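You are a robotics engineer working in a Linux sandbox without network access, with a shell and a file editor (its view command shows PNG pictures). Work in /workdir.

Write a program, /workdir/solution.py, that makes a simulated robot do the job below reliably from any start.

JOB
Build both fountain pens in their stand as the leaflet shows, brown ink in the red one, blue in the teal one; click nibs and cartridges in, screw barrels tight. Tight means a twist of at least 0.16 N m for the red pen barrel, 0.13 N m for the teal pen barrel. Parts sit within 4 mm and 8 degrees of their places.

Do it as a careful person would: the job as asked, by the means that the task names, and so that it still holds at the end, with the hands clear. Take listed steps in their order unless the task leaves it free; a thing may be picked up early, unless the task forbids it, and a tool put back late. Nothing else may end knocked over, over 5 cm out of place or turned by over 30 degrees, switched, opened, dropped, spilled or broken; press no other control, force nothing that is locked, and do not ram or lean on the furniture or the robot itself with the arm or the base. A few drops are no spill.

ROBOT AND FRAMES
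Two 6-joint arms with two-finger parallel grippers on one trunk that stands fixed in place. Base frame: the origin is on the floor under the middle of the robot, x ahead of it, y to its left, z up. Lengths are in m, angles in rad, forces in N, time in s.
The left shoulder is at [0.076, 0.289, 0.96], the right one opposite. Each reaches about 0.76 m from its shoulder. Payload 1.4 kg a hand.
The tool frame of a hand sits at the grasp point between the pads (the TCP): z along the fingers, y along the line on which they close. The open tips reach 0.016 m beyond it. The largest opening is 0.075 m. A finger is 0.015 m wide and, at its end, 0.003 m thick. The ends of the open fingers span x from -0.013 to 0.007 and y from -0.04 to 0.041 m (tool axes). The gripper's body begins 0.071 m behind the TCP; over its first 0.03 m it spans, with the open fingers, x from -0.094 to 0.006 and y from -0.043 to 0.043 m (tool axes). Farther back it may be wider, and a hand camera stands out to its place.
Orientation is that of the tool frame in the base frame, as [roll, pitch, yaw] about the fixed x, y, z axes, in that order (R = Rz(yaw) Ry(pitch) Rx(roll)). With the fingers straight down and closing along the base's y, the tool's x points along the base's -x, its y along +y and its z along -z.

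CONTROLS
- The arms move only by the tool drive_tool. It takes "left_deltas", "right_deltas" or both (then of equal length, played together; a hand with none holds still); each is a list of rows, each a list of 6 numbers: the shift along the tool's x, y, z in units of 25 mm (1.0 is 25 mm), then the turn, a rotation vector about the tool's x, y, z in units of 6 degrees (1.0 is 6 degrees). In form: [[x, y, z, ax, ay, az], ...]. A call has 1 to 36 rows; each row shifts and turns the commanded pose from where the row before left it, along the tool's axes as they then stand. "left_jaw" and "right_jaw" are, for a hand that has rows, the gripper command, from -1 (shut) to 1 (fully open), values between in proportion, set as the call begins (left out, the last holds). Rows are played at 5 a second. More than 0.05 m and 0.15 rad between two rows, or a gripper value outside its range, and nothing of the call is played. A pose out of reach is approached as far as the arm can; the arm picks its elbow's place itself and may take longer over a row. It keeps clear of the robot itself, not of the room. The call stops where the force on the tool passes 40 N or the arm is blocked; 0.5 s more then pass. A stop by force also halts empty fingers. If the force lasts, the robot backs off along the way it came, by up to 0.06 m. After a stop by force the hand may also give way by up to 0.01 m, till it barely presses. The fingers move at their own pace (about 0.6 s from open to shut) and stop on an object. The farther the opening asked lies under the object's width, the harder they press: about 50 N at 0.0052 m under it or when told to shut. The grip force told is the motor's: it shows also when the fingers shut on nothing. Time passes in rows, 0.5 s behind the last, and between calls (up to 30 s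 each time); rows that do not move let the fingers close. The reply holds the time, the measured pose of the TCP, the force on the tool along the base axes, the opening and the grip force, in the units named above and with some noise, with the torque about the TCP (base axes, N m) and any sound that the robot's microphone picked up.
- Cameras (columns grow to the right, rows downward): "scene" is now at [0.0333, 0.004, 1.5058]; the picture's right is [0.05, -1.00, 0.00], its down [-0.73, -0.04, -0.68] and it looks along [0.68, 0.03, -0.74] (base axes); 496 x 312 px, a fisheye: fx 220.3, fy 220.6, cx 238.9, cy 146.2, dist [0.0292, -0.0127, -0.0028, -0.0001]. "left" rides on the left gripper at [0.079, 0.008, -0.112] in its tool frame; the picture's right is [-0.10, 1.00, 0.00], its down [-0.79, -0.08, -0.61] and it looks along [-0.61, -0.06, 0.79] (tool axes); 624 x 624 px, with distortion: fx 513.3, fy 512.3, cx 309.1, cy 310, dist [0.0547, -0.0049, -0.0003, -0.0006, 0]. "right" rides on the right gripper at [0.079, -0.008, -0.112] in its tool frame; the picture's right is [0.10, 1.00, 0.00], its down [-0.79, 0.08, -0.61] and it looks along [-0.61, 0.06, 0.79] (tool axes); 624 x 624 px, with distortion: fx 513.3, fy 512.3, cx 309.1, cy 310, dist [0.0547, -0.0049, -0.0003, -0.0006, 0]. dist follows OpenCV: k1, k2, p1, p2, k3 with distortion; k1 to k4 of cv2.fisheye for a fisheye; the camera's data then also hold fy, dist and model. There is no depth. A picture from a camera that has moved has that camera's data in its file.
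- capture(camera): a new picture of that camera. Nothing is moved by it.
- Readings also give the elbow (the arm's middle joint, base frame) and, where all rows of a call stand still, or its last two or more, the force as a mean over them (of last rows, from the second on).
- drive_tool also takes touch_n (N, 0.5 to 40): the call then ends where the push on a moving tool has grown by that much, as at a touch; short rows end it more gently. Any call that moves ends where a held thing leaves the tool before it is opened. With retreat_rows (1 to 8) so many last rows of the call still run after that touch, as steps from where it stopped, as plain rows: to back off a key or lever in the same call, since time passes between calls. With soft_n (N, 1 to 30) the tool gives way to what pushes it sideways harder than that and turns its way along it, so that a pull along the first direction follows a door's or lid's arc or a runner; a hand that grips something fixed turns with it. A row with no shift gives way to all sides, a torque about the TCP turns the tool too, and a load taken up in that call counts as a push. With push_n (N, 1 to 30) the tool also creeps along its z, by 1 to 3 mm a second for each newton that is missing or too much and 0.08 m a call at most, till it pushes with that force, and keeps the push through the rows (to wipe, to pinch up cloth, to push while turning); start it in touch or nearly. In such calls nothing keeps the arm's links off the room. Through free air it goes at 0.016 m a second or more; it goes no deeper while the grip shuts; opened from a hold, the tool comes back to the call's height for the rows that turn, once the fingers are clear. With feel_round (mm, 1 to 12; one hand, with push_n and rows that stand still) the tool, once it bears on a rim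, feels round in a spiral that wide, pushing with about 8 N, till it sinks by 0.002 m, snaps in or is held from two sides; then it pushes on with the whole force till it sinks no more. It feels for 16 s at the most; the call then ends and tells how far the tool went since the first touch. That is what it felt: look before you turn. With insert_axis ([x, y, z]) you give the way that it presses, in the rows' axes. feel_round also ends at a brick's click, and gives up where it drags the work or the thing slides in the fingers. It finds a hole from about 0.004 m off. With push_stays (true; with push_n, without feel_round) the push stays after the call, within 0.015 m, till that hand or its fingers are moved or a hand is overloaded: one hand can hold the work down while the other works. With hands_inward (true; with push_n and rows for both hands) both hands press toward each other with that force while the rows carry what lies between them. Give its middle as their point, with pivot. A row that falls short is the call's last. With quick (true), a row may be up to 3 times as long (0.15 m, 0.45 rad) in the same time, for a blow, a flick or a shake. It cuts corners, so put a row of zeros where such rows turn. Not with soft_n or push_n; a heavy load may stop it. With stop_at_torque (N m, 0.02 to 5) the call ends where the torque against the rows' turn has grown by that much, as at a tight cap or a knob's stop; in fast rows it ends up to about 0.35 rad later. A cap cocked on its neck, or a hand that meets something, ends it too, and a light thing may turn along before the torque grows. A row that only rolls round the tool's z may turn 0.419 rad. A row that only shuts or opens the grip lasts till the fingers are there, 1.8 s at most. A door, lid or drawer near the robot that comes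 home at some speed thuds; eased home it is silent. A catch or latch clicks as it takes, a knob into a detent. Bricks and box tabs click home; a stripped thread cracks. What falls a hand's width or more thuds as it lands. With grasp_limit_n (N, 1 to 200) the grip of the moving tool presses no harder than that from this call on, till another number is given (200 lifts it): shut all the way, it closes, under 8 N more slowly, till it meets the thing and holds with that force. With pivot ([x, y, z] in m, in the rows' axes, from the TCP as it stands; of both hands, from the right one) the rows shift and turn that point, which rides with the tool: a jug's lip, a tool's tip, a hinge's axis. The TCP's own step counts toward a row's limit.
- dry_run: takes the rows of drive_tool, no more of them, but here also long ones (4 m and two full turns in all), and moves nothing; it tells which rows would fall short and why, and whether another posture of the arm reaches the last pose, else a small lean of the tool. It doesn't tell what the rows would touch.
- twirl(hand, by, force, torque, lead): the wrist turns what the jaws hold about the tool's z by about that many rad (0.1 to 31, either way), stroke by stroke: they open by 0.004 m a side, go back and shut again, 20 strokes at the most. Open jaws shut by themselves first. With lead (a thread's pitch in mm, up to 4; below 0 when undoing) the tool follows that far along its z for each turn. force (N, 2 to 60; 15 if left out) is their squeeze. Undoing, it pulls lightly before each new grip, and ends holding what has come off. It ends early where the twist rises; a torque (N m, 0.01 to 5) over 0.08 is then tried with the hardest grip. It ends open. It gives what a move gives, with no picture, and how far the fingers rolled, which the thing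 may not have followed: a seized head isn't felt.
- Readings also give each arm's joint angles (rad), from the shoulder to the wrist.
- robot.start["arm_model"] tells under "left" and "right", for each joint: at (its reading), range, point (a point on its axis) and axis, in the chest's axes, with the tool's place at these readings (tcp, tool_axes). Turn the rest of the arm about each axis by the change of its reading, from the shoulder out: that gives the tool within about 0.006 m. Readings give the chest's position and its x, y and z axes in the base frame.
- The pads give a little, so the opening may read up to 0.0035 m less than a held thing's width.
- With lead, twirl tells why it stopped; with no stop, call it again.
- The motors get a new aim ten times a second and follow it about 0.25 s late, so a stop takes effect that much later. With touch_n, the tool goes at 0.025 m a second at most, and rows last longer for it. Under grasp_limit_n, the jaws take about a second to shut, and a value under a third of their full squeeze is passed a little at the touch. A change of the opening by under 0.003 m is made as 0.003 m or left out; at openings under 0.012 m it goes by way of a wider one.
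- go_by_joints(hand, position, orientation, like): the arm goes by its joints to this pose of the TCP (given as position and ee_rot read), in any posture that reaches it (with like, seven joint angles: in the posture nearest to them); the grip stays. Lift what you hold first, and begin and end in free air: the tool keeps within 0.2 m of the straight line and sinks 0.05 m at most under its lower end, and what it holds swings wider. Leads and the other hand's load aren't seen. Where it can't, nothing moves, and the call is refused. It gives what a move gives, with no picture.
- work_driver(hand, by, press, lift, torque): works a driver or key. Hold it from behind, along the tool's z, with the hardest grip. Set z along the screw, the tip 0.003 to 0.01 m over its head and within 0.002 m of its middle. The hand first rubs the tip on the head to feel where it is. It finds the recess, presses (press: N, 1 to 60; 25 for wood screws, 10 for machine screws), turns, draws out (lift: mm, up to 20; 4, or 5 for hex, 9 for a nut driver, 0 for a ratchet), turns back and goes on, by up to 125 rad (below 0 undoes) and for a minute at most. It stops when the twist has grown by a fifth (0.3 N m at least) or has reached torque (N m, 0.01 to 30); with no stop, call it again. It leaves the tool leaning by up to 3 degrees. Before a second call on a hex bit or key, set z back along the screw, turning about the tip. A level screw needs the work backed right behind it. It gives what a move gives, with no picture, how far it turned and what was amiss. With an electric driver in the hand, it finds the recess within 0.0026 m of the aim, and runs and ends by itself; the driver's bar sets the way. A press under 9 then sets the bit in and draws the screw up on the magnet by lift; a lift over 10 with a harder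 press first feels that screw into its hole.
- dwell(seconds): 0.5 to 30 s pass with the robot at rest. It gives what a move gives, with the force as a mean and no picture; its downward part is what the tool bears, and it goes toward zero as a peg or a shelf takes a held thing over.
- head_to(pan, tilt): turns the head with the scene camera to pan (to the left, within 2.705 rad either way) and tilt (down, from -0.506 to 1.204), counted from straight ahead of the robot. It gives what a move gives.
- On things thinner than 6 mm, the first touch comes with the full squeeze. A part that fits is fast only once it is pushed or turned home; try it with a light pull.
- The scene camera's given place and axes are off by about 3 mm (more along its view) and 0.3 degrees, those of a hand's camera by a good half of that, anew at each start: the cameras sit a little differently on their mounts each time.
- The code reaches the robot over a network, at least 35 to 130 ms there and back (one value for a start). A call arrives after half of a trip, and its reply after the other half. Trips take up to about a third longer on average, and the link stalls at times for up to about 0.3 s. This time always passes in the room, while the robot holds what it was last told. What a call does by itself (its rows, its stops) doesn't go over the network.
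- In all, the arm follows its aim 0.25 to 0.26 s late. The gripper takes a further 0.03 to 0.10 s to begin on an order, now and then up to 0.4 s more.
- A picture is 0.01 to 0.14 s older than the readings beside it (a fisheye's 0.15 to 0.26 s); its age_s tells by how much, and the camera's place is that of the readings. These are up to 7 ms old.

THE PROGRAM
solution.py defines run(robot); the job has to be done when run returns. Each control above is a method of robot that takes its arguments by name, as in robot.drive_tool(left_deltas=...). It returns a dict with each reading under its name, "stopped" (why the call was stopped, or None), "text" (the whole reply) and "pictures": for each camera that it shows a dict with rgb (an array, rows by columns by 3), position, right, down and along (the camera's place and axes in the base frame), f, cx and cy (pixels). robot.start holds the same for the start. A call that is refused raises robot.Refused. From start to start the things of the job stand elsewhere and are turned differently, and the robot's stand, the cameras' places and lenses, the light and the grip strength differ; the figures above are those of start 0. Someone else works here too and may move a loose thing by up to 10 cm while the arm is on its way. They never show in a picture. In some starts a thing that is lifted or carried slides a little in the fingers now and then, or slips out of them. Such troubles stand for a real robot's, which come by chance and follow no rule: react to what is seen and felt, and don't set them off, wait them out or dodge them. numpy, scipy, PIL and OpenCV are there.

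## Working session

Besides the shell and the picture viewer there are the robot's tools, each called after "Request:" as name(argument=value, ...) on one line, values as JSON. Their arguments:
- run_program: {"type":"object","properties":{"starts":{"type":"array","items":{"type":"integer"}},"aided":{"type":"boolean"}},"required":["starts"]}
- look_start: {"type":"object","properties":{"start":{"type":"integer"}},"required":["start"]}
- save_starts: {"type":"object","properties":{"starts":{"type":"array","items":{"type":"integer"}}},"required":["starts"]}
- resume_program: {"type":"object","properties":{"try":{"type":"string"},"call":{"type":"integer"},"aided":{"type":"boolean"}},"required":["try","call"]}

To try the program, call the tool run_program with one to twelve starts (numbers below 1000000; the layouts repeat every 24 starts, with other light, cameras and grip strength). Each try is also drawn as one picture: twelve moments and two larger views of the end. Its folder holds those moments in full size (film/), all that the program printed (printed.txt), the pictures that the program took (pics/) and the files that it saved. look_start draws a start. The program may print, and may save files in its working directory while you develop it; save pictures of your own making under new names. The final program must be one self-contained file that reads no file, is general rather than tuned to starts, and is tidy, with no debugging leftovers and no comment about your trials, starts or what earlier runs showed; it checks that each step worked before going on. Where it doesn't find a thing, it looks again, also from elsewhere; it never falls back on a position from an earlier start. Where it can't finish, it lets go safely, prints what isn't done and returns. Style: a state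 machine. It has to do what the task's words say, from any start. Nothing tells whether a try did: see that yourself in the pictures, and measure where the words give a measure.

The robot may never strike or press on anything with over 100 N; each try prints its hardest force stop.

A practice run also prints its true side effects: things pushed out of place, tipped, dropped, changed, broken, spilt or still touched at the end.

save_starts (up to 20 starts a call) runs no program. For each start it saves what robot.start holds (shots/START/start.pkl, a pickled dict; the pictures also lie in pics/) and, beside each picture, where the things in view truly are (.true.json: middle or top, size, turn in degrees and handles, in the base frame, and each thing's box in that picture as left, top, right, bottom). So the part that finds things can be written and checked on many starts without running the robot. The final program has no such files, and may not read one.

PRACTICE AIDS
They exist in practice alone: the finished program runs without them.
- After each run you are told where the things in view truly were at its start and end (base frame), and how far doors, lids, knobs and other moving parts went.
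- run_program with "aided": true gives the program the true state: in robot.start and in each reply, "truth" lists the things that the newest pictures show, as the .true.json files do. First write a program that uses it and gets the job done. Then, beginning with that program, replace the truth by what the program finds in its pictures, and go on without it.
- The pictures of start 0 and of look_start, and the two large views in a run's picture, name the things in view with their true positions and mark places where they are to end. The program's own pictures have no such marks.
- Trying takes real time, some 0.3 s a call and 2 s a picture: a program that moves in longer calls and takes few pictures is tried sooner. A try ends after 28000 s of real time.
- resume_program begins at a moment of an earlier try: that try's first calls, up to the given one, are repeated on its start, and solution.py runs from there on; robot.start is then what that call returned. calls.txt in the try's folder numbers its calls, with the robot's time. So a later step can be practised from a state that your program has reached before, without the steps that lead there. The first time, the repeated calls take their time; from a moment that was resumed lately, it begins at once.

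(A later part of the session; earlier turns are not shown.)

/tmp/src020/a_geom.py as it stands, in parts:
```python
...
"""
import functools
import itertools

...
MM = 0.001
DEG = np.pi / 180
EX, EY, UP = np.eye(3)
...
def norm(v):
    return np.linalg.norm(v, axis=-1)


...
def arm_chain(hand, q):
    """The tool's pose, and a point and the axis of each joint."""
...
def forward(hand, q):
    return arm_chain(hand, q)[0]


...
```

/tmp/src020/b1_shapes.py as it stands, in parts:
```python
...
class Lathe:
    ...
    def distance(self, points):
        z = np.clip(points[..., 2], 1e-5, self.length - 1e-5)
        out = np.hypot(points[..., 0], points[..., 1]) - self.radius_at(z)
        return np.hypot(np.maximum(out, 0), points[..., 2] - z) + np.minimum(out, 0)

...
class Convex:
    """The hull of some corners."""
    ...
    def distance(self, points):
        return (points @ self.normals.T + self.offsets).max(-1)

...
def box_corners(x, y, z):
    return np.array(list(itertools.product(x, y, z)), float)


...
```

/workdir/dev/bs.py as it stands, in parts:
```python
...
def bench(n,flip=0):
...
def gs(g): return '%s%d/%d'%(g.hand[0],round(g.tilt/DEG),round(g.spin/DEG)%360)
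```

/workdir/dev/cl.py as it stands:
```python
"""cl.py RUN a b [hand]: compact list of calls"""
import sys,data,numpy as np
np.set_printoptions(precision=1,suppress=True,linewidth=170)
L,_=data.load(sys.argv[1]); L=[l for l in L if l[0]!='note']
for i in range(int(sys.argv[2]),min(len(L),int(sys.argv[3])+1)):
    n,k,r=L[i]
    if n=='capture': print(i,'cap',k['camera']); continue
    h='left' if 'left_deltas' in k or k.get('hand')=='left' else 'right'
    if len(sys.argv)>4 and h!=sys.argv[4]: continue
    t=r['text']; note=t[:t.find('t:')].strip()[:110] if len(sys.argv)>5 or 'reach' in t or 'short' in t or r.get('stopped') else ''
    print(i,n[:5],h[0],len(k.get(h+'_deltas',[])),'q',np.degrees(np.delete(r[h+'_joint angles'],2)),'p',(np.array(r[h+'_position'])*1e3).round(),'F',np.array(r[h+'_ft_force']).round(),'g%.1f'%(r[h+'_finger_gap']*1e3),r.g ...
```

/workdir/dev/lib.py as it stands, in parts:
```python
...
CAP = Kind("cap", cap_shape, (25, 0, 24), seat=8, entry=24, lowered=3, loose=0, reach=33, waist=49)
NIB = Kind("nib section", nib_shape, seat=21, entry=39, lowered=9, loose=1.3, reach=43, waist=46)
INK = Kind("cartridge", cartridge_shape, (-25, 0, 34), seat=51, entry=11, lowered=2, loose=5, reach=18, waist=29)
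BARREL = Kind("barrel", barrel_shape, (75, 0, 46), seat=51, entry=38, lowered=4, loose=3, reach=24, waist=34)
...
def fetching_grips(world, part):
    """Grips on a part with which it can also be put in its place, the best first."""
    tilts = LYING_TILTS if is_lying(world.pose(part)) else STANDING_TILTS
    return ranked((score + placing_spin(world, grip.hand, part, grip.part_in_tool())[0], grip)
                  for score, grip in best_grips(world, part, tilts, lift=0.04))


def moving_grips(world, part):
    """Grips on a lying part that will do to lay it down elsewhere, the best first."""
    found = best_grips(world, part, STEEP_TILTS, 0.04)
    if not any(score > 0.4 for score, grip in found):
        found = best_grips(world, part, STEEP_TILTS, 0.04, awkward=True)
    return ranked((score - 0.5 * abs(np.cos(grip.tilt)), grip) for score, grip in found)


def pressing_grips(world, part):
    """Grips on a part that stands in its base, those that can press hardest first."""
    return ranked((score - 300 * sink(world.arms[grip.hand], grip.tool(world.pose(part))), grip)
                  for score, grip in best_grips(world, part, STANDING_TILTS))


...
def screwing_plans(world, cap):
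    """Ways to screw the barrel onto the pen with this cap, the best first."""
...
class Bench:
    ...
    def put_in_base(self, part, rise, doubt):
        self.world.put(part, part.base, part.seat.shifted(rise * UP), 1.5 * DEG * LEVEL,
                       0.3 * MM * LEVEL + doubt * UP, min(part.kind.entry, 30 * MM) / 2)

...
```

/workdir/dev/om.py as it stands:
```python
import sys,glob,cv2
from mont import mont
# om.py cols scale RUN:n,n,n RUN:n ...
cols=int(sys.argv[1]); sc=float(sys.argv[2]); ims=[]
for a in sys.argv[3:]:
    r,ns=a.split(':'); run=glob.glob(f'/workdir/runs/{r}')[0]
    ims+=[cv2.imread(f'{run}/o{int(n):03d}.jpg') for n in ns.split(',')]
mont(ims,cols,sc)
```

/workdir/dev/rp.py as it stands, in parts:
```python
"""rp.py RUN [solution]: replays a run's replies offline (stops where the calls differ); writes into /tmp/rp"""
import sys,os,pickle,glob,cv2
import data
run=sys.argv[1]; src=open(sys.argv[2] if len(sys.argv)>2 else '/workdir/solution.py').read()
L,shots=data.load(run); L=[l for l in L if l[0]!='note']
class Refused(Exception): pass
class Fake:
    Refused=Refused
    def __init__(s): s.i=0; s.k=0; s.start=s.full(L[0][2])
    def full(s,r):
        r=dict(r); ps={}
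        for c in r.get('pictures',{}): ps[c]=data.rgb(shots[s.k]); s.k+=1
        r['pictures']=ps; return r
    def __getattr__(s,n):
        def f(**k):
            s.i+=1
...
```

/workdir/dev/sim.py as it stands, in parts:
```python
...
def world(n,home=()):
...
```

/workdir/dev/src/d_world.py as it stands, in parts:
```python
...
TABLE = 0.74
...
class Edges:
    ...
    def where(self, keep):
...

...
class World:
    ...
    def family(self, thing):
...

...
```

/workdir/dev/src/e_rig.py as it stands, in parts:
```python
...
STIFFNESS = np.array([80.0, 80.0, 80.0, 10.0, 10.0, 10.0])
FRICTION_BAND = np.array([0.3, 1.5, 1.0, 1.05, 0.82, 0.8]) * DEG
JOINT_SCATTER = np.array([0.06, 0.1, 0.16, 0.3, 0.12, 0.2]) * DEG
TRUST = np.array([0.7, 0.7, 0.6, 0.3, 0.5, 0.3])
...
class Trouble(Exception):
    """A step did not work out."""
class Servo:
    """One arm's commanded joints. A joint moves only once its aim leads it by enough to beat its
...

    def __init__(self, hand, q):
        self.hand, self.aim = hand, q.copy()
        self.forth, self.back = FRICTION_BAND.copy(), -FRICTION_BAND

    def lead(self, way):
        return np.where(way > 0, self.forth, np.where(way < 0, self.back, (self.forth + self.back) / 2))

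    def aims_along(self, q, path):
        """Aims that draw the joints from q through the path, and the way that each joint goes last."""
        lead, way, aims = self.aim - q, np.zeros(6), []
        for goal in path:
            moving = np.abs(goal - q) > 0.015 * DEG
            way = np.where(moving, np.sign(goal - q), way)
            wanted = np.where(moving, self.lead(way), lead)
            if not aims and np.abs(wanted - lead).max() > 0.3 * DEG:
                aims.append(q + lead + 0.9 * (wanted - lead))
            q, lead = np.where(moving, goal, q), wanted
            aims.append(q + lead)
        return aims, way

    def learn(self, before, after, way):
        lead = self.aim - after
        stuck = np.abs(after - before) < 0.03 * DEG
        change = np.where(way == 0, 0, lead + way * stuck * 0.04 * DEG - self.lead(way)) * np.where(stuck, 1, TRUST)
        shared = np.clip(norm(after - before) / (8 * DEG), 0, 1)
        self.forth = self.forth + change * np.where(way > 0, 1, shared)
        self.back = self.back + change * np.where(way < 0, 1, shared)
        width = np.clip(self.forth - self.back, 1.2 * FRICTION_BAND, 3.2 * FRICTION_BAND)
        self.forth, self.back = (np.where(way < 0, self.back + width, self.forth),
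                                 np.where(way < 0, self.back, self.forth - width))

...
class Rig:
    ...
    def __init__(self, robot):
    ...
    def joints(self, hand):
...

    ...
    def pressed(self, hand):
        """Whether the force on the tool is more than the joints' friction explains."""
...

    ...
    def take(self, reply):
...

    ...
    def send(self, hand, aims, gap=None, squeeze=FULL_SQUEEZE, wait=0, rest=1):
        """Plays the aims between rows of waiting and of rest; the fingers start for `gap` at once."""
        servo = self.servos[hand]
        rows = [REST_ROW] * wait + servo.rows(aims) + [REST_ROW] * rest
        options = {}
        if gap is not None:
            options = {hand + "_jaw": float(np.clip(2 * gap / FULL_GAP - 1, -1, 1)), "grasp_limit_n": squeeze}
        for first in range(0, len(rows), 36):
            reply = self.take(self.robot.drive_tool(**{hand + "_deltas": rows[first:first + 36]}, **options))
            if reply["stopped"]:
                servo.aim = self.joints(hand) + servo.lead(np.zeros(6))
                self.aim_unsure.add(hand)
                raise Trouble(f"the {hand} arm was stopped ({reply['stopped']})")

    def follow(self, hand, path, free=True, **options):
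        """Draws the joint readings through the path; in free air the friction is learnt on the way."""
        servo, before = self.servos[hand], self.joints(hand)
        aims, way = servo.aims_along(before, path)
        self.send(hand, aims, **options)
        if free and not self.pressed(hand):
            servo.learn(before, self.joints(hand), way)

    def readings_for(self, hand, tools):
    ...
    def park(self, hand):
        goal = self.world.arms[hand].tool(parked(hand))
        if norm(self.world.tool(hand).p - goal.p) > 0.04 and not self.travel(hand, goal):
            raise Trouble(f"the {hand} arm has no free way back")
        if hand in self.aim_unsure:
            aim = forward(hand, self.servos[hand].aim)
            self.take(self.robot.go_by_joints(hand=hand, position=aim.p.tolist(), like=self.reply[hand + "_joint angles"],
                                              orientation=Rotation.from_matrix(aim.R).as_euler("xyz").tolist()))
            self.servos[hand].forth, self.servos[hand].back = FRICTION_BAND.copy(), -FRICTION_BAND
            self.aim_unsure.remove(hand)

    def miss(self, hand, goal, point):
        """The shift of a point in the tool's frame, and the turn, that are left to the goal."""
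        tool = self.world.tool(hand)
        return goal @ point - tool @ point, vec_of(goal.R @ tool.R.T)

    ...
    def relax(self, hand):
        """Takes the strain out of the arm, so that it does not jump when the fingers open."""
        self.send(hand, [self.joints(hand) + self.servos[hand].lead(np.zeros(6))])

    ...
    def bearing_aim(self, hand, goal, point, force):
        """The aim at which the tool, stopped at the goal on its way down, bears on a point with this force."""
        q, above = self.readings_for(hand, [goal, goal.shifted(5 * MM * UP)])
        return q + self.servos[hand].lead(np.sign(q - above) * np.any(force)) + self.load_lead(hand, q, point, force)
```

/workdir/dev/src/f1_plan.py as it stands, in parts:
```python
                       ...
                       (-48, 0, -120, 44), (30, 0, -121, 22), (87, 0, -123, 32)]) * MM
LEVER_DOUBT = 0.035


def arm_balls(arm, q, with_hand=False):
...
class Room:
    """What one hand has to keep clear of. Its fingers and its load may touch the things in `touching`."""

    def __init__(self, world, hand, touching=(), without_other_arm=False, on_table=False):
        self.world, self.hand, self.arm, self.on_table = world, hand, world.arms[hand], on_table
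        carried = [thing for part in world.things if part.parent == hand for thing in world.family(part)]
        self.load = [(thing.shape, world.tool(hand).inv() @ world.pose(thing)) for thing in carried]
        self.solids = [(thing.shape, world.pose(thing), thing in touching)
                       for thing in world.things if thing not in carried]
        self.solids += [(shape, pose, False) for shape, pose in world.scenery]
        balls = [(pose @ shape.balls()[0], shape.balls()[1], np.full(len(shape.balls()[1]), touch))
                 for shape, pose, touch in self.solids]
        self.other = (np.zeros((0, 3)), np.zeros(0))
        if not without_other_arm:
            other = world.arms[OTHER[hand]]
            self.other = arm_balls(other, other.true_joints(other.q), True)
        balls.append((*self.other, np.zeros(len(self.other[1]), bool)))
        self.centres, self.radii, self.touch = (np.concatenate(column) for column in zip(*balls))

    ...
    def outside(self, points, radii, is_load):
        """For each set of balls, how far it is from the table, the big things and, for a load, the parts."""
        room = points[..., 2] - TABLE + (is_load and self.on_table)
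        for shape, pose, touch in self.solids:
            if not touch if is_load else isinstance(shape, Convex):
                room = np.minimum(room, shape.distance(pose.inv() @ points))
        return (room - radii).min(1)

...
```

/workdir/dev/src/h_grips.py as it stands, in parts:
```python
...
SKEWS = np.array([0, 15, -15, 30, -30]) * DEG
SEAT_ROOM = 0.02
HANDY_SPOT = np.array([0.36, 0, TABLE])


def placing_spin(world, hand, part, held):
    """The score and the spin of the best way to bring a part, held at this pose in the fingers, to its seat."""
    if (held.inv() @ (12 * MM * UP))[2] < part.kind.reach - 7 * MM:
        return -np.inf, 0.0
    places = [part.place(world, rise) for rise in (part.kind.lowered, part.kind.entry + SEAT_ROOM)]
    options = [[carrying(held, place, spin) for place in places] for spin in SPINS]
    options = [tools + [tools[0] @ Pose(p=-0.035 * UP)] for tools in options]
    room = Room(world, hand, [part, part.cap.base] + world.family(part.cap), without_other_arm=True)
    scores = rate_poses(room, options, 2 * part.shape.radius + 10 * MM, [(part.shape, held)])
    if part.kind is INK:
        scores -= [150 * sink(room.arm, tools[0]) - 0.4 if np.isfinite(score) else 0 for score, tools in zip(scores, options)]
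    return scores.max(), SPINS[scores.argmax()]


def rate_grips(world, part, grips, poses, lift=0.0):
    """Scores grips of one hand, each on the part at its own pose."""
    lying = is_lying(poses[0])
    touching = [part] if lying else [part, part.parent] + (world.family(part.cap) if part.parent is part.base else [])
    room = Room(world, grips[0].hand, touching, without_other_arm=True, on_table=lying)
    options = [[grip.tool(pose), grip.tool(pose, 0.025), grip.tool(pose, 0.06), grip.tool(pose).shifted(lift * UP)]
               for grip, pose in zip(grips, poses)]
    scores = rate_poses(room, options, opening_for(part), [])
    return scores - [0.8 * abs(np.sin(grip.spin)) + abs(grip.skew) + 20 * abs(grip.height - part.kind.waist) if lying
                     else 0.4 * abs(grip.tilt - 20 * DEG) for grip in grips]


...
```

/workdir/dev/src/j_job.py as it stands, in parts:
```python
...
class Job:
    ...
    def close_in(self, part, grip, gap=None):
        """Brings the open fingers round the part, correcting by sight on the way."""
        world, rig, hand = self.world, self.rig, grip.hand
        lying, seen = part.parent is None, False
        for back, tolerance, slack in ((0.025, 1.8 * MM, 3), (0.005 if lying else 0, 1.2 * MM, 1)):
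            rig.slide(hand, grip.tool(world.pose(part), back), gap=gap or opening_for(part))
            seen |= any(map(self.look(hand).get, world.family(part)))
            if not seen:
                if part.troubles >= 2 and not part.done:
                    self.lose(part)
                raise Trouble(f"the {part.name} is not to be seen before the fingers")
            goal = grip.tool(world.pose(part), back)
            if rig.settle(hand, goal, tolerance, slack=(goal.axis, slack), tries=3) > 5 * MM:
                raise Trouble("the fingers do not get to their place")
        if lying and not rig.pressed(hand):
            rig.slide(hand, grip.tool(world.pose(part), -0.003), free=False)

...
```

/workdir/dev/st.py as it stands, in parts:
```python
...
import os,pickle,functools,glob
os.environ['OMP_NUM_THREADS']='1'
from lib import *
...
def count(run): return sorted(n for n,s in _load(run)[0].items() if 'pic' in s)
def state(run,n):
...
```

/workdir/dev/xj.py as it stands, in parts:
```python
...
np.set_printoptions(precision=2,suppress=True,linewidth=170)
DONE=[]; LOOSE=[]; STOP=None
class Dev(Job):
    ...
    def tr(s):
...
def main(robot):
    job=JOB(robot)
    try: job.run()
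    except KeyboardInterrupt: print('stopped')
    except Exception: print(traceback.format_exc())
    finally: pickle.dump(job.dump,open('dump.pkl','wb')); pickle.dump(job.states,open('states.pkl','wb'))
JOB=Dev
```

```bash
cd /workdir/dev; cat > ed.py <<'E'
def sub(f,a,b,n=1):
    s=open('/workdir/dev/src/'+f).read(); assert s.count(a)>=1,(f,a); assert n==0 or s.count(a)==n,(f,a,s.count(a)); open('/workdir/dev/src/'+f,'w').write(s.replace(a,b))
def cut(f,a,b,new):
    """replaces from a up to (not including) b"""
    s=open('/workdir/dev/src/'+f).read(); assert s.count(a)==1,(f,a,s.count(a)); i=s.index(a); j=s.index(b,i+1) if b else len(s); open('/workdir/dev/src/'+f,'w').write(s[:i]+new+s[j:])
E
python3 - <<'E'
from ed import *
f='e_rig.py'
sub(f,"FRICTION_BAND = np.array([0.3, 1.5, 1.0, 1.05, 0.82, 0.8]) * DEG\n","FRICTION_BAND = np.array([0.35, 1.5, 1.0, 1.2, 0.92, 0.78]) * DEG\nFRICTION_BIAS = np.array([0, -0.25, -0.2, 0, 0, 0]) * DEG\n")
cut(f,'    def __init__(self, hand, q):','    def aims_along','''    def __init__(self, hand, q):
        self.hand, self.aim = hand, q.copy()
        self.forth, self.back = FRICTION_BIAS + FRICTION_BAND, FRICTION_BIAS - FRICTION_BAND

    def load(self, q):
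        """The friction of the shoulder and of the elbow grows with the weight on them."""
        _, points, axes = arm_chain(self.hand, q)
        lever = np.abs(np.cross(axes[1:3], points[4] - points[1:3])[:, 2])
        return np.r_[1, (lever + 0.04) / [0.39, 0.29], 1, 1, 1]

    def lead(self, q, way=0):
        return self.load(q) * np.where(way > 0, self.forth, np.where(way < 0, self.back, (self.forth + self.back) / 2))

''')
sub(f,"np.where(moving, self.lead(way), lead)","np.where(moving, self.lead(goal, way), lead)")
sub(f,'''        lead = self.aim - after
        stuck = np.abs(after - before) < 0.03 * DEG
        change = np.where(way == 0, 0, lead + way * stuck * 0.04 * DEG - self.lead(way)) * np.where(stuck, 1, TRUST)
''','''        stuck = np.abs(after - before) < 0.03 * DEG
        surprise = (self.aim - after + way * stuck * 0.04 * DEG - self.lead(after, way)) / self.load(after)
        change = np.abs(way) * np.clip(surprise, -DEG, DEG) * np.where(stuck, 1, TRUST)
''')
sub(f,"shared = np.clip(norm(after - before) / (8 * DEG), 0, 1)","shared = np.clip(norm(after - before) / (8 * DEG), 0, 0.5)")
sub(f,'''                servo.aim = self.joints(hand) + servo.lead(np.zeros(6))
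''','''                servo.aim = self.joints(hand).copy()
''')
sub(f,'''        if free and not self.pressed(hand):
            servo.learn(before, self.joints(hand), way)
''','''        if free and np.abs(self.joints(hand) - path[-1]).max() > 4 * DEG:
            self.relax(hand)
            raise Trouble(f"the {hand} arm does not follow")
        if free and not self.pressed(hand):
            servo.learn(before, self.joints(hand), way)
''')
cut(f,'        if hand in self.aim_unsure:','    def miss(','''        if hand in self.aim_unsure:
            aim = forward(hand, self.servos[hand].aim)
            angles = Rotation.from_matrix(aim.R).as_euler("xyz")
            with contextlib.suppress(self.robot.Refused):
                self.take(self.robot.go_by_joints(hand=hand, position=aim.p.tolist(), orientation=angles.tolist(),
                                                  like=self.reply[hand + "_joint angles"]))
                self.servos[hand] = Servo(hand, self.servos[hand].aim)
                self.aim_unsure.remove(hand)

''')
sub(f,"[self.joints(hand) + self.servos[hand].lead(np.zeros(6))]","[self.joints(hand) + self.servos[hand].lead(self.joints(hand))]")
sub(f,"self.servos[hand].lead(np.sign(q - above) * np.any(force))","self.servos[hand].lead(q, np.sign(q - above) * np.any(force))")
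sub('a_geom.py',"import functools\n","import contextlib\nimport functools\n")
f='f1_plan.py'
sub(f,"LEVER_DOUBT = 0.035\n","LEVER_DOUBT = 0.035\nROBOT_PLATE = Convex(box_corners((-0.1, 0.168), (-0.5, 0.5), (0.77, 0.868)))\n")
sub(f,'''        room = points[..., 2] - TABLE + (is_load and self.on_table)
''','''        room = np.minimum(points[..., 2] - TABLE + (is_load and self.on_table), ROBOT_PLATE.distance(points - self.dip * UP))
''')
sub(f,'''Its fingers and its load may touch the things in `touching`."""''','''Its fingers and its load may touch the things in `touching`.
    Even its aim, which lies `dip` lower while it presses, must stay off the robot's own plate."""''')
sub(f,"without_other_arm=False, on_table=False):","without_other_arm=False, on_table=False, dip=0.0):")
sub(f,"self.world, self.hand, self.arm, self.on_table = world, hand, world.arms[hand], on_table","self.world, self.hand, self.arm, self.on_table, self.dip = world, hand, world.arms[hand], on_table, dip")
f='h_grips.py'
sub(f,"world.family(part.cap), without_other_arm=True)\n    scores","world.family(part.cap), without_other_arm=True,\n                dip=PRESS_DIP * (part.kind is INK))\n    scores")
sub(f,"SEAT_ROOM = 0.02\n","SEAT_ROOM = 0.02\nPRESS_DIP = 0.045\n")
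sub(f,'''    touching = [part] if lying else [part, part.parent] + (world.family(part.cap) if part.parent is part.base else [])
    room = Room(world, grips[0].hand, touching, without_other_arm=True, on_table=lying)
''','''    in_base = part.parent is part.base
    touching = [part] if lying else [part, part.parent] + in_base * world.family(part.cap)
    room = Room(world, grips[0].hand, touching, without_other_arm=True, on_table=lying, dip=PRESS_DIP * in_base)
''')
f='j_job.py'
sub(f,"slack=(goal.axis, slack), tries=3) > 5 * MM","slack=(goal.axis, slack)) > 5 * MM")
f='i_bench.py'
E
./mk.sh; cat bs.py; sed -n 112,116p src/b1_shapes.py
```

```text
from sim import *
def tn(p): return {'cap':'%s desk pen cap','nib section':'%s nib section','cartridge':'%s ink cartridge','barrel':'%s pen barrel'}[p.kind.name]%COLOUR_NAMES[p.colour]
def bench(n,flip=0):
    T=truth(n); w=World(MOUNTS)
    for h in HANDS: w.joints_read(h,parked(h))
    b=Bench(w)
    def pose(n,extra=0): t=T[n]; return Pose(rot_z((t['yaw']+extra)*DEG),t['centre'][:2]+[TABLE])
    w.put(b.stand,None,pose('pen stand',180),0,0)
    if 'pen leaflet' in T: w.scenery.append((LEAFLET,pose('pen leaflet',90)))
    for ho,k,cs in zip(b.holders,'LR',((RED,BLUE),(TEAL,BROWN))):
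        if 'pen part holder'+k not in T: T['pen part holder'+k]={'centre':[.45,.25 if k=='L' else -.2,0],'yaw':0}; print('no holder',k)
        w.put(ho,None,pose('pen part holder'+k),0,0); w.put(Thing('peg',PEG),ho,BARREL.slot,0,0)
        for p in b.parts:
            if p.kind is not NIB and p.colour in cs: p.holder=ho; b.put_in_slot(p,ho)
    for p in b.of_kind(NIB):
        t=T.get(tn(p))
        if t: w.put(p,None,lying_pose(np.r_[t['centre'][:2],TABLE+.0078],.031,(t['yaw']+(180 if p.colour==TEAL else 90+180*flip))*DEG),0,0)
    return w,b,T
def gs(g): return '%s%d/%d'%(g.hand[0],round(g.tilt/DEG),round(g.spin/DEG)%360)
        return np.where((enter < leave) & (enter > 0), enter, np.inf), np.full(len(rays), self.colour)

    def distance(self, points):
        return (points @ self.normals.T + self.offsets).max(-1)
```

```bash
cd /workdir/dev; cat > pl.py <<'E'
import os; os.environ['OMP_NUM_THREADS']='1'
from bs import *
import sys,time
for n in map(int,sys.argv[1:]):
    w,b,T=bench(n); s='%2d'%n; b.overview=None
    order=sorted(b.parts,key=lambda p:((CAP,NIB,INK,BARREL).index(p.kind),-(b.stand.local@p.cap.seat.p)[0]))
    for p in order:
        s+=' |'+p.name[0]+p.kind.name[0].upper()
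        if p.local is not None:
            g=fetching_grips(w,p); s+=' '+(gs(g[0]) if g else 'mv' if p.kind is NIB and moving_grips(w,p) else '**NONE**')
        b.put_in_base(p,0,0)
        if p.kind is NIB:
            g=pressing_grips(w,p); s+=' p:'+(gs(g[0]) if g else '**NONE**')
        if p.kind is BARREL:
            g=screwing_plans(w,p.cap); s+=' s:'+('%s,%s,%d(%d)'%(gs(g[0].hold),gs(g[0].turn),round(g[0].angle/DEG),len(g)) if g else '**NONE**')
    print(s,flush=True)
E
time (python3 pl.py $(seq 0 11) > /tmp/a.txt & python3 pl.py $(seq 12 23) > /tmp/b.txt; wait); cat /tmp/a.txt /tmp/b.txt | sed 's/|[rt]C [^|]*|[rt]C [^|]*//; s/|bC [lr][^|]*//g'
```

```text
 0 |rN mv p:l30/320 |tN l60/352 p:r30/30 |rB l30/0 s:l-28/90,r92/50,30(15) |tB r40/0 s:r-36/270,l80/350,30(12)
 1 |rN mv p:l30/310 |tN l70/8 p:l10/330 |rB l30/0 s:l-45/80,r80/90,90(20) |tB r30/0 s:l-36/70,r80/100,100(20)
 2 |rN mv p:r10/0 |tN l-65/172 p:r10/0 |rB l30/0 s:l-55/70,r65/90,80(20) |tB r20/0 s:l-55/60,r50/100,80(20)
 3 |tN l-65/172 p:l10/0 |rN mv p:l20/30 |tB r20/0 s:r-45/290,l80/10,60(20) |rB l20/0 s:l-36/90,r80/90,40(20)
 4 |rN mv p:l20/330 |tN mv p:l10/0 |rB l30/0 s:l-55/80,r65/100,80(20) |tB r20/0 s:l-55/70,r65/110,100(20)
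 5 |rN mv p:r20/30 |tN mv p:r10/0 |rB l40/0 s:l-55/80,r80/80,90(20) |tB r20/0 s:r-36/290,l80/0,100(20)
 6 |rN mv p:l20/0 |tN mv p:l20/0 |rB l20/0 s:l-45/70,r80/90,100(20) |tB r20/0 s:r-45/300,l80/10,100(20)
 7 |tN l-65/180 p:l10/330 |rN l-55/180 p:l10/0 |tB r40/0 s:l-36/70,r80/100,100(20) |rB l20/0 s:l-36/90,r80/110,100(20)
 8 |rN mv p:l20/0 |tN l-70/180 p:l10/0 |rB l20/0 s:l-55/80,r80/80,90(20) |tB r20/0 s:l-36/60,r80/90,100(20)
 9 |tN mv p:l10/320 |rN l65/0 p:l10/0 |tB l30/300 s:l-36/70,r80/70,70(20) |rB l20/0 s:r-36/300,l80/10,100(20)
10 |tN mv p:r20/30 |rN mv p:l20/320 |tB r30/0 s:r-36/270,l80/350,90(20) |rB l30/0 s:l-55/80,r80/50,60(20)
no holder L
11 |tN mv p:l30/340 |rN l65/8 p:r30/10 |tB l40/320 s:l70/270,r65/70,50(5) |rB l40/0 s:l70/270,r50/90,70(20)
12 |rN mv p:l10/0 |tN l-55/180 p:l10/0 |rB l20/0 s:l-45/70,r80/50,60(20) |tB r20/0 s:l-36/60,r80/80,40(20)
13 |tN mv p:r20/0 |rN **NONE** p:r10/0 |tB r20/0 s:r-36/270,l80/340,80(20) |rB l30/0 s:r-36/290,l80/0,100(20)
14 |rN mv p:l10/0 |tN mv p:l20/50 |rB l20/0 s:r-45/300,l65/330,60(20) |tB r20/0 s:r-55/300,l50/320,60(20)
15 |rN r-60/180 p:l30/330 |tN l65/0 p:r20/20 |rB l40/0 s:l-36/90,r80/70,70(20) |tB r30/0 s:r-36/270,l80/0,50(20)
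16 |tN l-65/188 p:l10/0 |rN mv p:l20/0 |tB r30/0 s:r-45/300,l80/20,100(20) |rB l20/0 s:r-36/290,l80/330,60(20)
17 |tN l65/0 p:l20/0 |rN r-75/188 p:l20/330 |tB l40/340 s:**NONE** |rB l30/0 s:l70/310,r65/100,40(18)
18 |tN p:r10/0 |rN mv p:r10/0 |tB r20/0 s:l-55/70,r65/100,90(20) |rB l20/0 s:l-55/60,r50/100,80(20)
19 |tN mv p:l10/0 |rN mv p:l10/320 |tB r30/0 s:l-45/70,r80/90,100(20) |rB l20/0 s:r-36/300,l80/10,60(20)
20 |rN r-65/180 p:r10/0 |tN mv p:l10/310 |rB l30/0 s:r-36/270,l80/350,100(20) |tB r20/0 s:l-45/70,r80/40,50(20)
21 |rN r-65/188 p:l10/0 |tN p:r10/0 |rB l20/0 s:l-36/70,r80/100,100(20) |tB r20/0 s:r-36/300,l80/10,60(20)
22 |tN l65/0 p:l10/340 |rN r-60/180 p:l10/330 |tB r40/0 s:l-36/100,r80/100,90(12) |rB l20/0 s:r-45/290,l80/10,80(20)
23 |rN mv p:r10/0 |tN l70/352 p:r10/30 |rB l20/0 s:l-55/70,r65/80,70(20) |tB r20/0 s:l-55/70,r50/110,70(20)
real	2m0.095s
user	3m50.076s
sys	0m0.762s
```

```bash
cd /workdir/dev; python3 - <<'E'
s=open('xj.py').read()
s=s.replace("DONE=[];","""import builtins
TRACE=[]
def print(*a):
    TRACE.append(' '.join(map(str,a)))
    with open('trace.txt','a') as f: f.write(TRACE[-1]+'\\n')
DONE=[];""",1)
s=s.replace("    finally: pickle","    finally: builtins.print(job.troubles,'troubles;',TRACE[-1][-300:]); pickle")
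s=s.replace("    except Exception: print(traceback.format_exc())","    except Exception: print(traceback.format_exc())")
open('xj.py','w').write(s)
E
cat > tr.sh <<'E'
#!/bin/bash
# tr.sh RUN : the trace without looks and routine lines
awk '/^  look|^    |^== (survey|recover|check|let_go)|^The .* is in/{next} /^press/{p=p" "$2; if($0~/snap/)p=p"*"; next} /^stroke/{k=k" "$3":"$4; last=$0; next} {if(p)print "  press"p; p=""; if(k)print "  strokes"k" | "last; k=""; print} END{if(p)print "  press"p; if(k)print "  strokes"k}' /workdir/runs/$1/trace.txt | sed 's/ section//; s/ cpu [0-9]*//; s/ t [0-9]*$//; s/^== //; s/  call / @/; s/cartridge/ink/' | awk '/^(pick|find|insert|press|lay|hold|reach|finish) /{printf "\n%s",$0; next} {printf " ; %s",$0} END{print ""}' | cut -c1-${2:-400}
E
chmod +x tr.sh; ./bj.sh
```

```text
(no output)
```

Request:
run_program(starts=[21,2,0,14], aided=true)

```text
start 21: the program ran to its end; ended at 1031 s after 557 calls; force stops 0; side effects: pen red ink is still touched; picture: runs/021_start21/film.png
truly, at the start (base frame, m): pen stand middle [0.444, 0.015, 0.756], turned -98.0 degrees; teal desk pen cap middle [0.442, -0.204, 0.794], turned -2.0 degrees; red nib section middle [0.424, -0.118, 0.748], turned 139.0 degrees; brown ink cartridge middle [0.392, -0.203, 0.793], turned -2.0 degrees; red pen barrel middle [0.523, 0.227, 0.823], turned -2.0 degrees; blue ink cartridge middle [0.423, 0.231, 0.793], turned -2.0 degrees; teal pen barrel middle [0.492, -0.206, 0.823], turned -2.0 degrees; pen part holder middle [0.417, -0.203, 0.772], turned -2.0 degrees; pen part holder middle [0.448, 0.23, 0.772], turned -2.0 degrees; pen leaflet middle [0.647, -0.041, 0.873], turned -96.0 degrees
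truly, at the end (base frame, m): pen stand middle [0.444, 0.015, 0.756], turned -98.0 degrees; red desk pen cap middle [0.245, 0.404, 0.918], turned 120.0 degrees; teal desk pen cap middle [0.438, -0.03, 0.778], turned 3.0 degrees; red nib section middle [0.254, 0.406, 0.938], turned -74.0 degrees; brown ink cartridge middle [0.271, 0.411, 0.98], turned 78.0 degrees; red pen barrel middle [0.523, 0.227, 0.823], turned -2.0 degrees; teal nib section middle [0.437, 0.005, 0.78], turned 115.0 degrees; teal pen barrel middle [0.491, -0.206, 0.823], turned -2.0 degrees; pen part holder middle [0.448, 0.23, 0.772], turned -2.0 degrees; pen part holder middle [0.416, -0.204, 0.772], turned -2.0 degrees
36 troubles; Not done: brown cartridge, red barrel, teal nib section, blue cartridge, teal barrel

start 2: the program ran to its end; ended at 1691 s after 665 calls; force stops 0; side effects: none; picture: runs/021_start2/film.png
truly, at the start (base frame, m): pen stand middle [0.428, -0.063, 0.756], turned 155.0 degrees; red desk pen cap middle [0.488, 0.201, 0.794], turned -8.0 degrees; teal desk pen cap middle [0.472, -0.218, 0.794], turned -4.0 degrees; brown ink cartridge middle [0.422, -0.214, 0.793], turned -4.0 degrees; red pen barrel middle [0.538, 0.194, 0.823], turned -8.0 degrees; teal nib section middle [0.479, 0.107, 0.748], turned -48.0 degrees; blue ink cartridge middle [0.439, 0.208, 0.793], turned -8.0 degrees; teal pen barrel middle [0.521, -0.222, 0.823], turned -4.0 degrees; pen part holder middle [0.447, -0.216, 0.772], turned -4.0 degrees; pen part holder middle [0.463, 0.205, 0.772], turned -8.0 degrees
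truly, at the end (base frame, m): pen stand middle [0.429, -0.064, 0.756], turned 155.0 degrees; red desk pen cap middle [0.469, -0.084, 0.778], turned -34.0 degrees; teal desk pen cap middle [0.388, -0.045, 0.778], turned -40.0 degrees; red nib section middle [0.469, -0.084, 0.8], turned 51.0 degrees; red pen barrel middle [0.469, -0.084, 0.857], turned -108.0 degrees; teal nib section middle [0.388, -0.045, 0.8], turned 82.0 degrees; teal pen barrel middle [0.388, -0.045, 0.857], turned 34.0 degrees; pen part holder middle [0.446, -0.217, 0.772], turned -4.0 degrees; pen part holder middle [0.463, 0.205, 0.772], turned -8.0 degrees
2 troubles; Both pens are built.

start 0: the program ran to its end; ended at 1085 s after 559 calls; force stops 0; side effects: pen red cap on the floor; pen red section on the floor; pen red ink is still touched; picture: runs/021_start0/film.png
truly, at the start (base frame, m): pen stand middle [0.574, 0.016, 0.756], turned -91.0 degrees; teal desk pen cap middle [0.527, -0.167, 0.794], turned -11.0 degrees; red nib section middle [0.477, -0.022, 0.748], turned -153.0 degrees; brown ink cartridge middle [0.478, -0.157, 0.793], turned -11.0 degrees; teal nib section middle [0.395, 0.001, 0.748], turned 10.0 degrees; blue ink cartridge middle [0.427, 0.225, 0.793], turned -23.0 degrees; teal pen barrel middle [0.576, -0.176, 0.823], turned -11.0 degrees; pen part holder middle [0.502, -0.162, 0.772], turned -11.0 degrees; pen part holder middle [0.45, 0.215, 0.772], turned -23.0 degrees; pen leaflet middle [0.724, 0.05, 0.873], turned -90.0 degrees
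truly, at the end (base frame, m): pen stand middle [0.574, 0.016, 0.756], turned -91.0 degrees; red desk pen cap middle [0.155, 0.481, 0.008], turned -178.0 degrees; teal desk pen cap middle [0.574, -0.029, 0.778], turned -2.0 degrees; red nib section middle [0.154, 0.503, 0.008], turned 2.0 degrees; brown ink cartridge middle [0.271, 0.418, 0.982], turned 0.0 degrees; red pen barrel middle [0.519, 0.185, 0.823], turned -24.0 degrees; teal nib section middle [0.574, -0.029, 0.8], turned -177.0 degrees; teal pen barrel middle [0.576, -0.176, 0.823], turned -11.0 degrees; pen part holder middle [0.45, 0.215, 0.772], turned -23.0 degrees; pen part holder middle [0.502, -0.162, 0.772], turned -11.0 degrees
36 troubles; Not done: brown cartridge, red barrel, blue cartridge, teal barrel

start 14: the program ran to its end; ended at 1097 s after 574 calls; force stops 0; side effects: pen red ink is still touched; picture: runs/021_start14/film.png
truly, at the start (base frame, m): pen stand middle [0.36, 0.112, 0.756], turned 174.0 degrees; red desk pen cap middle [0.377, 0.221, 0.794], turned -11.0 degrees; teal desk pen cap middle [0.437, -0.176, 0.794], turned -11.0 degrees; red nib section middle [0.394, -0.065, 0.748], turned -73.0 degrees; brown ink cartridge middle [0.388, -0.166, 0.793], turned -11.0 degrees; red pen barrel middle [0.426, 0.211, 0.823], turned -11.0 degrees; teal nib section middle [0.487, 0.305, 0.748], turned -7.0 degrees; blue ink cartridge middle [0.328, 0.23, 0.793], turned -11.0 degrees; teal pen barrel middle [0.486, -0.186, 0.823], turned -11.0 degrees; pen part holder middle [0.352, 0.225, 0.772], turned -11.0 degrees; pen part holder middle [0.412, -0.171, 0.772], turned -11.0 degrees; pen leaflet middle [0.626, 0.06, 0.873], turned -91.0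 degrees
truly, at the end (base frame, m): pen stand middle [0.36, 0.112, 0.756], turned 174.0 degrees; red desk pen cap middle [0.406, 0.148, 0.78], turned -3.0 degrees; teal desk pen cap middle [0.315, 0.116, 0.778], turned 35.0 degrees; red nib section middle [0.404, 0.126, 0.78], turned 178.0 degrees; brown ink cartridge middle [0.27, 0.409, 1.008], turned 15.0 degrees; red pen barrel middle [0.426, 0.211, 0.823], turned -11.0 degrees; teal nib section middle [0.315, 0.116, 0.8], turned -40.0 degrees; teal pen barrel middle [0.486, -0.185, 0.823], turned -11.0 degrees; pen part holder middle [0.352, 0.226, 0.772], turned -11.0 degrees; pen part holder middle [0.412, -0.171, 0.772], turned -11.0 degrees
36 troubles; Not done: brown cartridge, red barrel, blue cartridge, teal barrel
```

```bash
cd /workdir/dev; ./tr.sh 021_start2 330; for r in 021_start21 021_start0 021_start14; do echo; echo $r; ./tr.sh $r 260 | sed -n 6,22p; done
```

```text
pick red cap @6
insert red cap @16 ; lowered [-1.48  2.11  1.92] ; check red cap [-0.31  0.15  0.52]
pick teal cap @42
insert teal cap @59 ; lowered [-0.64 -0.3   2.64] ; check teal cap [ 0.29  0.   -1.23]
pick red nib @78
insert red nib @99 ; lowered [ 0.49 -0.37  9.24] ; check red nib [0.02 0.03 0.39]
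press red nib @123 ;   press 5 9 13* ; check red nib [ 0.18  0.17 -1.06]
pick teal nib @144
insert teal nib @154 ; lowered [-0.8  -0.61 16.94] ; check teal nib [ 0.33 -0.08  0.54]
press teal nib @181 ;   press 5 9 13* ; check teal nib [ 0.57  0.06 -0.48]
pick brown ink @198
insert brown ink @208 ; lowered [0.87 1.6  7.75]
press brown ink @222 ;   press 5 9 13* ; check brown ink [ 0.31 -0.    0.27]
pick blue ink @231
insert blue ink @243 ; lowered [ 0.96 -1.38  5.99]
press blue ink @260 ;   press 5 9 13* ; check blue ink [-0.19  0.14  0.64]
pick red barrel @269
insert red barrel @283 ; lowered [ 4.12 -0.47 10.91] ; lowered [14.22 -4.52 38.96] ; lowered [ 4.63  0.18 11.17] ; lowered [ 0.19 -0.42  3.7 ] ; check red barrel [ 0.28 -0.27  3.63]
hold red barrel @330 ; plan left -55.0 70.0 0.046 80.0 80.0 0.062 100.0 ; red barrel: the stand is not where it was ; check red barrel [ 0.32 -0.25  3.6 ]
hold red barrel @344 ; plan left -55.0 70.0 0.058 80.0 80.0 0.062 100.0 ; red barrel: the left arm does not reach that far ; check red barrel [ 0.39 -0.19  3.63]
hold red barrel @358 ; plan left -36.0 80.0 0.058 80.0 80.0 0.062 90.0
reach red barrel @367 ;   strokes 30:0.030 30:0.025 30:0.025 30:0.030 30:0.023 30:0.024 30:0.012 30:0.056 30:0.040 30:0.017 30:0.040 35:0.251 40:0.161 45:0.326 50:0.458 | stroke 15 50 0.458  0.9416748762720584 1.0115450080619421 ; The red barrel took a twist of 0.46 N m. ; check red barrel [ 0.08 -0.28  1.23]
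pick teal barrel @495
insert teal barrel @510 ; lowered [ 0.21  2.19 10.74] ; check teal barrel [ 0.08 -0.62  3.14]
hold teal barrel @527 ; plan left -55.0 70.0 0.058 50.0 110.0 0.062 80.0
reach teal barrel @541 ;   strokes 30:0.058 30:0.035 30:0.017 30:0.017 30:0.041 30:0.035 30:0.033 30:0.038 30:0.026 30:0.023 30:0.004 30:-0.003 30:0.036 35:0.383 40:0.379 | stroke 15 40 0.379  1.2195613849441678 1.4140865247525192 ; The teal barrel took a twist of 0.38 N m. ; check teal barrel [0.2  0.33 1.36]
finish  @662 ; Both pens are built.

021_start21
pick red nib @69 ; red nib: it is not to be seen in the fingers
insert red nib @92 ; lowered [ 2.02 -1.53 19.13] ; check red nib [-0.03 -0.09  0.29]
press red nib @114 ;   press 5 9 13* ; check red nib [ 0.34 -0.09 -1.33]
pick teal nib @134
insert teal nib @144
lay teal nib @144
pick teal nib @155 ; teal nib: it is not to be seen in the fingers
insert teal nib @179 ; lowered [ 1.27  0.37 40.3 ] ; lowered [-2.49 -0.79 18.5 ] ; teal nib: it is not in its place
pick teal nib @228 ; teal nib: there is no grip on it
pick teal nib @232 ; teal nib: there is no grip on it
pick teal nib @236 ; teal nib: there is no grip on it
pick teal nib @240 ; teal nib: there is no grip on it
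pick teal nib @244 ; teal nib: there is no grip on it
pick teal nib @248 ; teal nib: there is no grip on it
pick teal nib @252 ; teal nib: there is no grip on it
pick brown ink @256
insert brown ink @276 ; lowered [-0.84 -0.51  8.74] ; lowered [-3.34 -3.17  7.83] ; lowered [-2.44 -4.25  9.08] ; lowered [-0.68 -2.42  8.73] ; lowered [-1.99 -3.27  9.95] ; lowered [-4.96 -2.19  9.9 ] ; brown ink: it does not find its way in

021_start0
pick red nib @78
insert red nib @93
lay red nib @93
pick red nib @104
insert red nib @119 ; lowered [-0.59 -0.47  7.36] ; check red nib [-0.2   0.16  0.87]
press red nib @142 ;   press 5 9 13 16* ; check red nib [ 0.15  0.3  -1.88]
pick teal nib @168
insert teal nib @181 ; lowered [-0.51 -1.38 10.34] ; check teal nib [-0.03 -0.24  0.58]
press teal nib @202 ;   press 5 9 13* ; check teal nib [-0.03  0.06 -1.38]
pick brown ink @222
insert brown ink @236 ; lowered [-5.   -3.87 10.07] ; lowered [-1.75 -5.35 10.28] ; lowered [-3.86 -1.2  10.55] ; lowered [-2.18 -1.98 10.78] ; lowered [-1.74 -1.88 10.59] ; lowered [-0.72 -2.34 10.73] ; brown ink: it does not find its way in
insert brown ink @296 ; brown ink: the red nib is not where it was
insert brown ink @311 ; brown ink: the red nib is not where it was
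insert brown ink @326 ; brown ink: the red nib is not where it was
insert brown ink @341 ; brown ink: the red nib is not where it was
insert brown ink @356 ; brown ink: the red nib is not where it was
insert brown ink @371 ; brown ink: the red nib is not where it was

021_start14
pick red nib @90 ; red nib: it is not to be seen in the fingers
insert red nib @113 ; lowered [-0.08  0.35  9.52] ; check red nib [-0.22  0.29 -0.19]
press red nib @137 ;   press 5 9 13* ; check red nib [ 0.46  0.13 -0.49]
pick teal nib @156
insert teal nib @171
lay teal nib @171
pick teal nib @181
insert teal nib @195 ; lowered [-3.92  0.83  8.37] ; lowered [-2.01  2.99  9.48] ; lowered [-0.38  1.51 10.14] ; check teal nib [ 0.29 -0.23  0.34]
press teal nib @232 ;   press 5 9 13 16* ; check teal nib [ 0.04 -0.34 -2.24]
pick brown ink @256
insert brown ink @271 ; lowered [ 2.36 -0.84  9.6 ] ; lowered [ 1.54 -2.76 10.19] ; lowered [ 0.75 -3.22 10.05] ; lowered [ 2.82 -0.64 10.03] ; lowered [ 2.64 -0.4   9.34] ; lowered [ 2.33 -1.2   9.22] ; brown ink: it does not find its way in
insert brown ink @333 ; brown ink: the red nib is not where it was
insert brown ink @346 ; brown ink: the red nib is not where it was
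insert brown ink @359 ; brown ink: the red nib is not where it was
insert brown ink @372 ; brown ink: the red nib is not where it was
insert brown ink @385 ; brown ink: the red nib is not where it was
insert brown ink @398 ; brown ink: the red nib is not where it was
```

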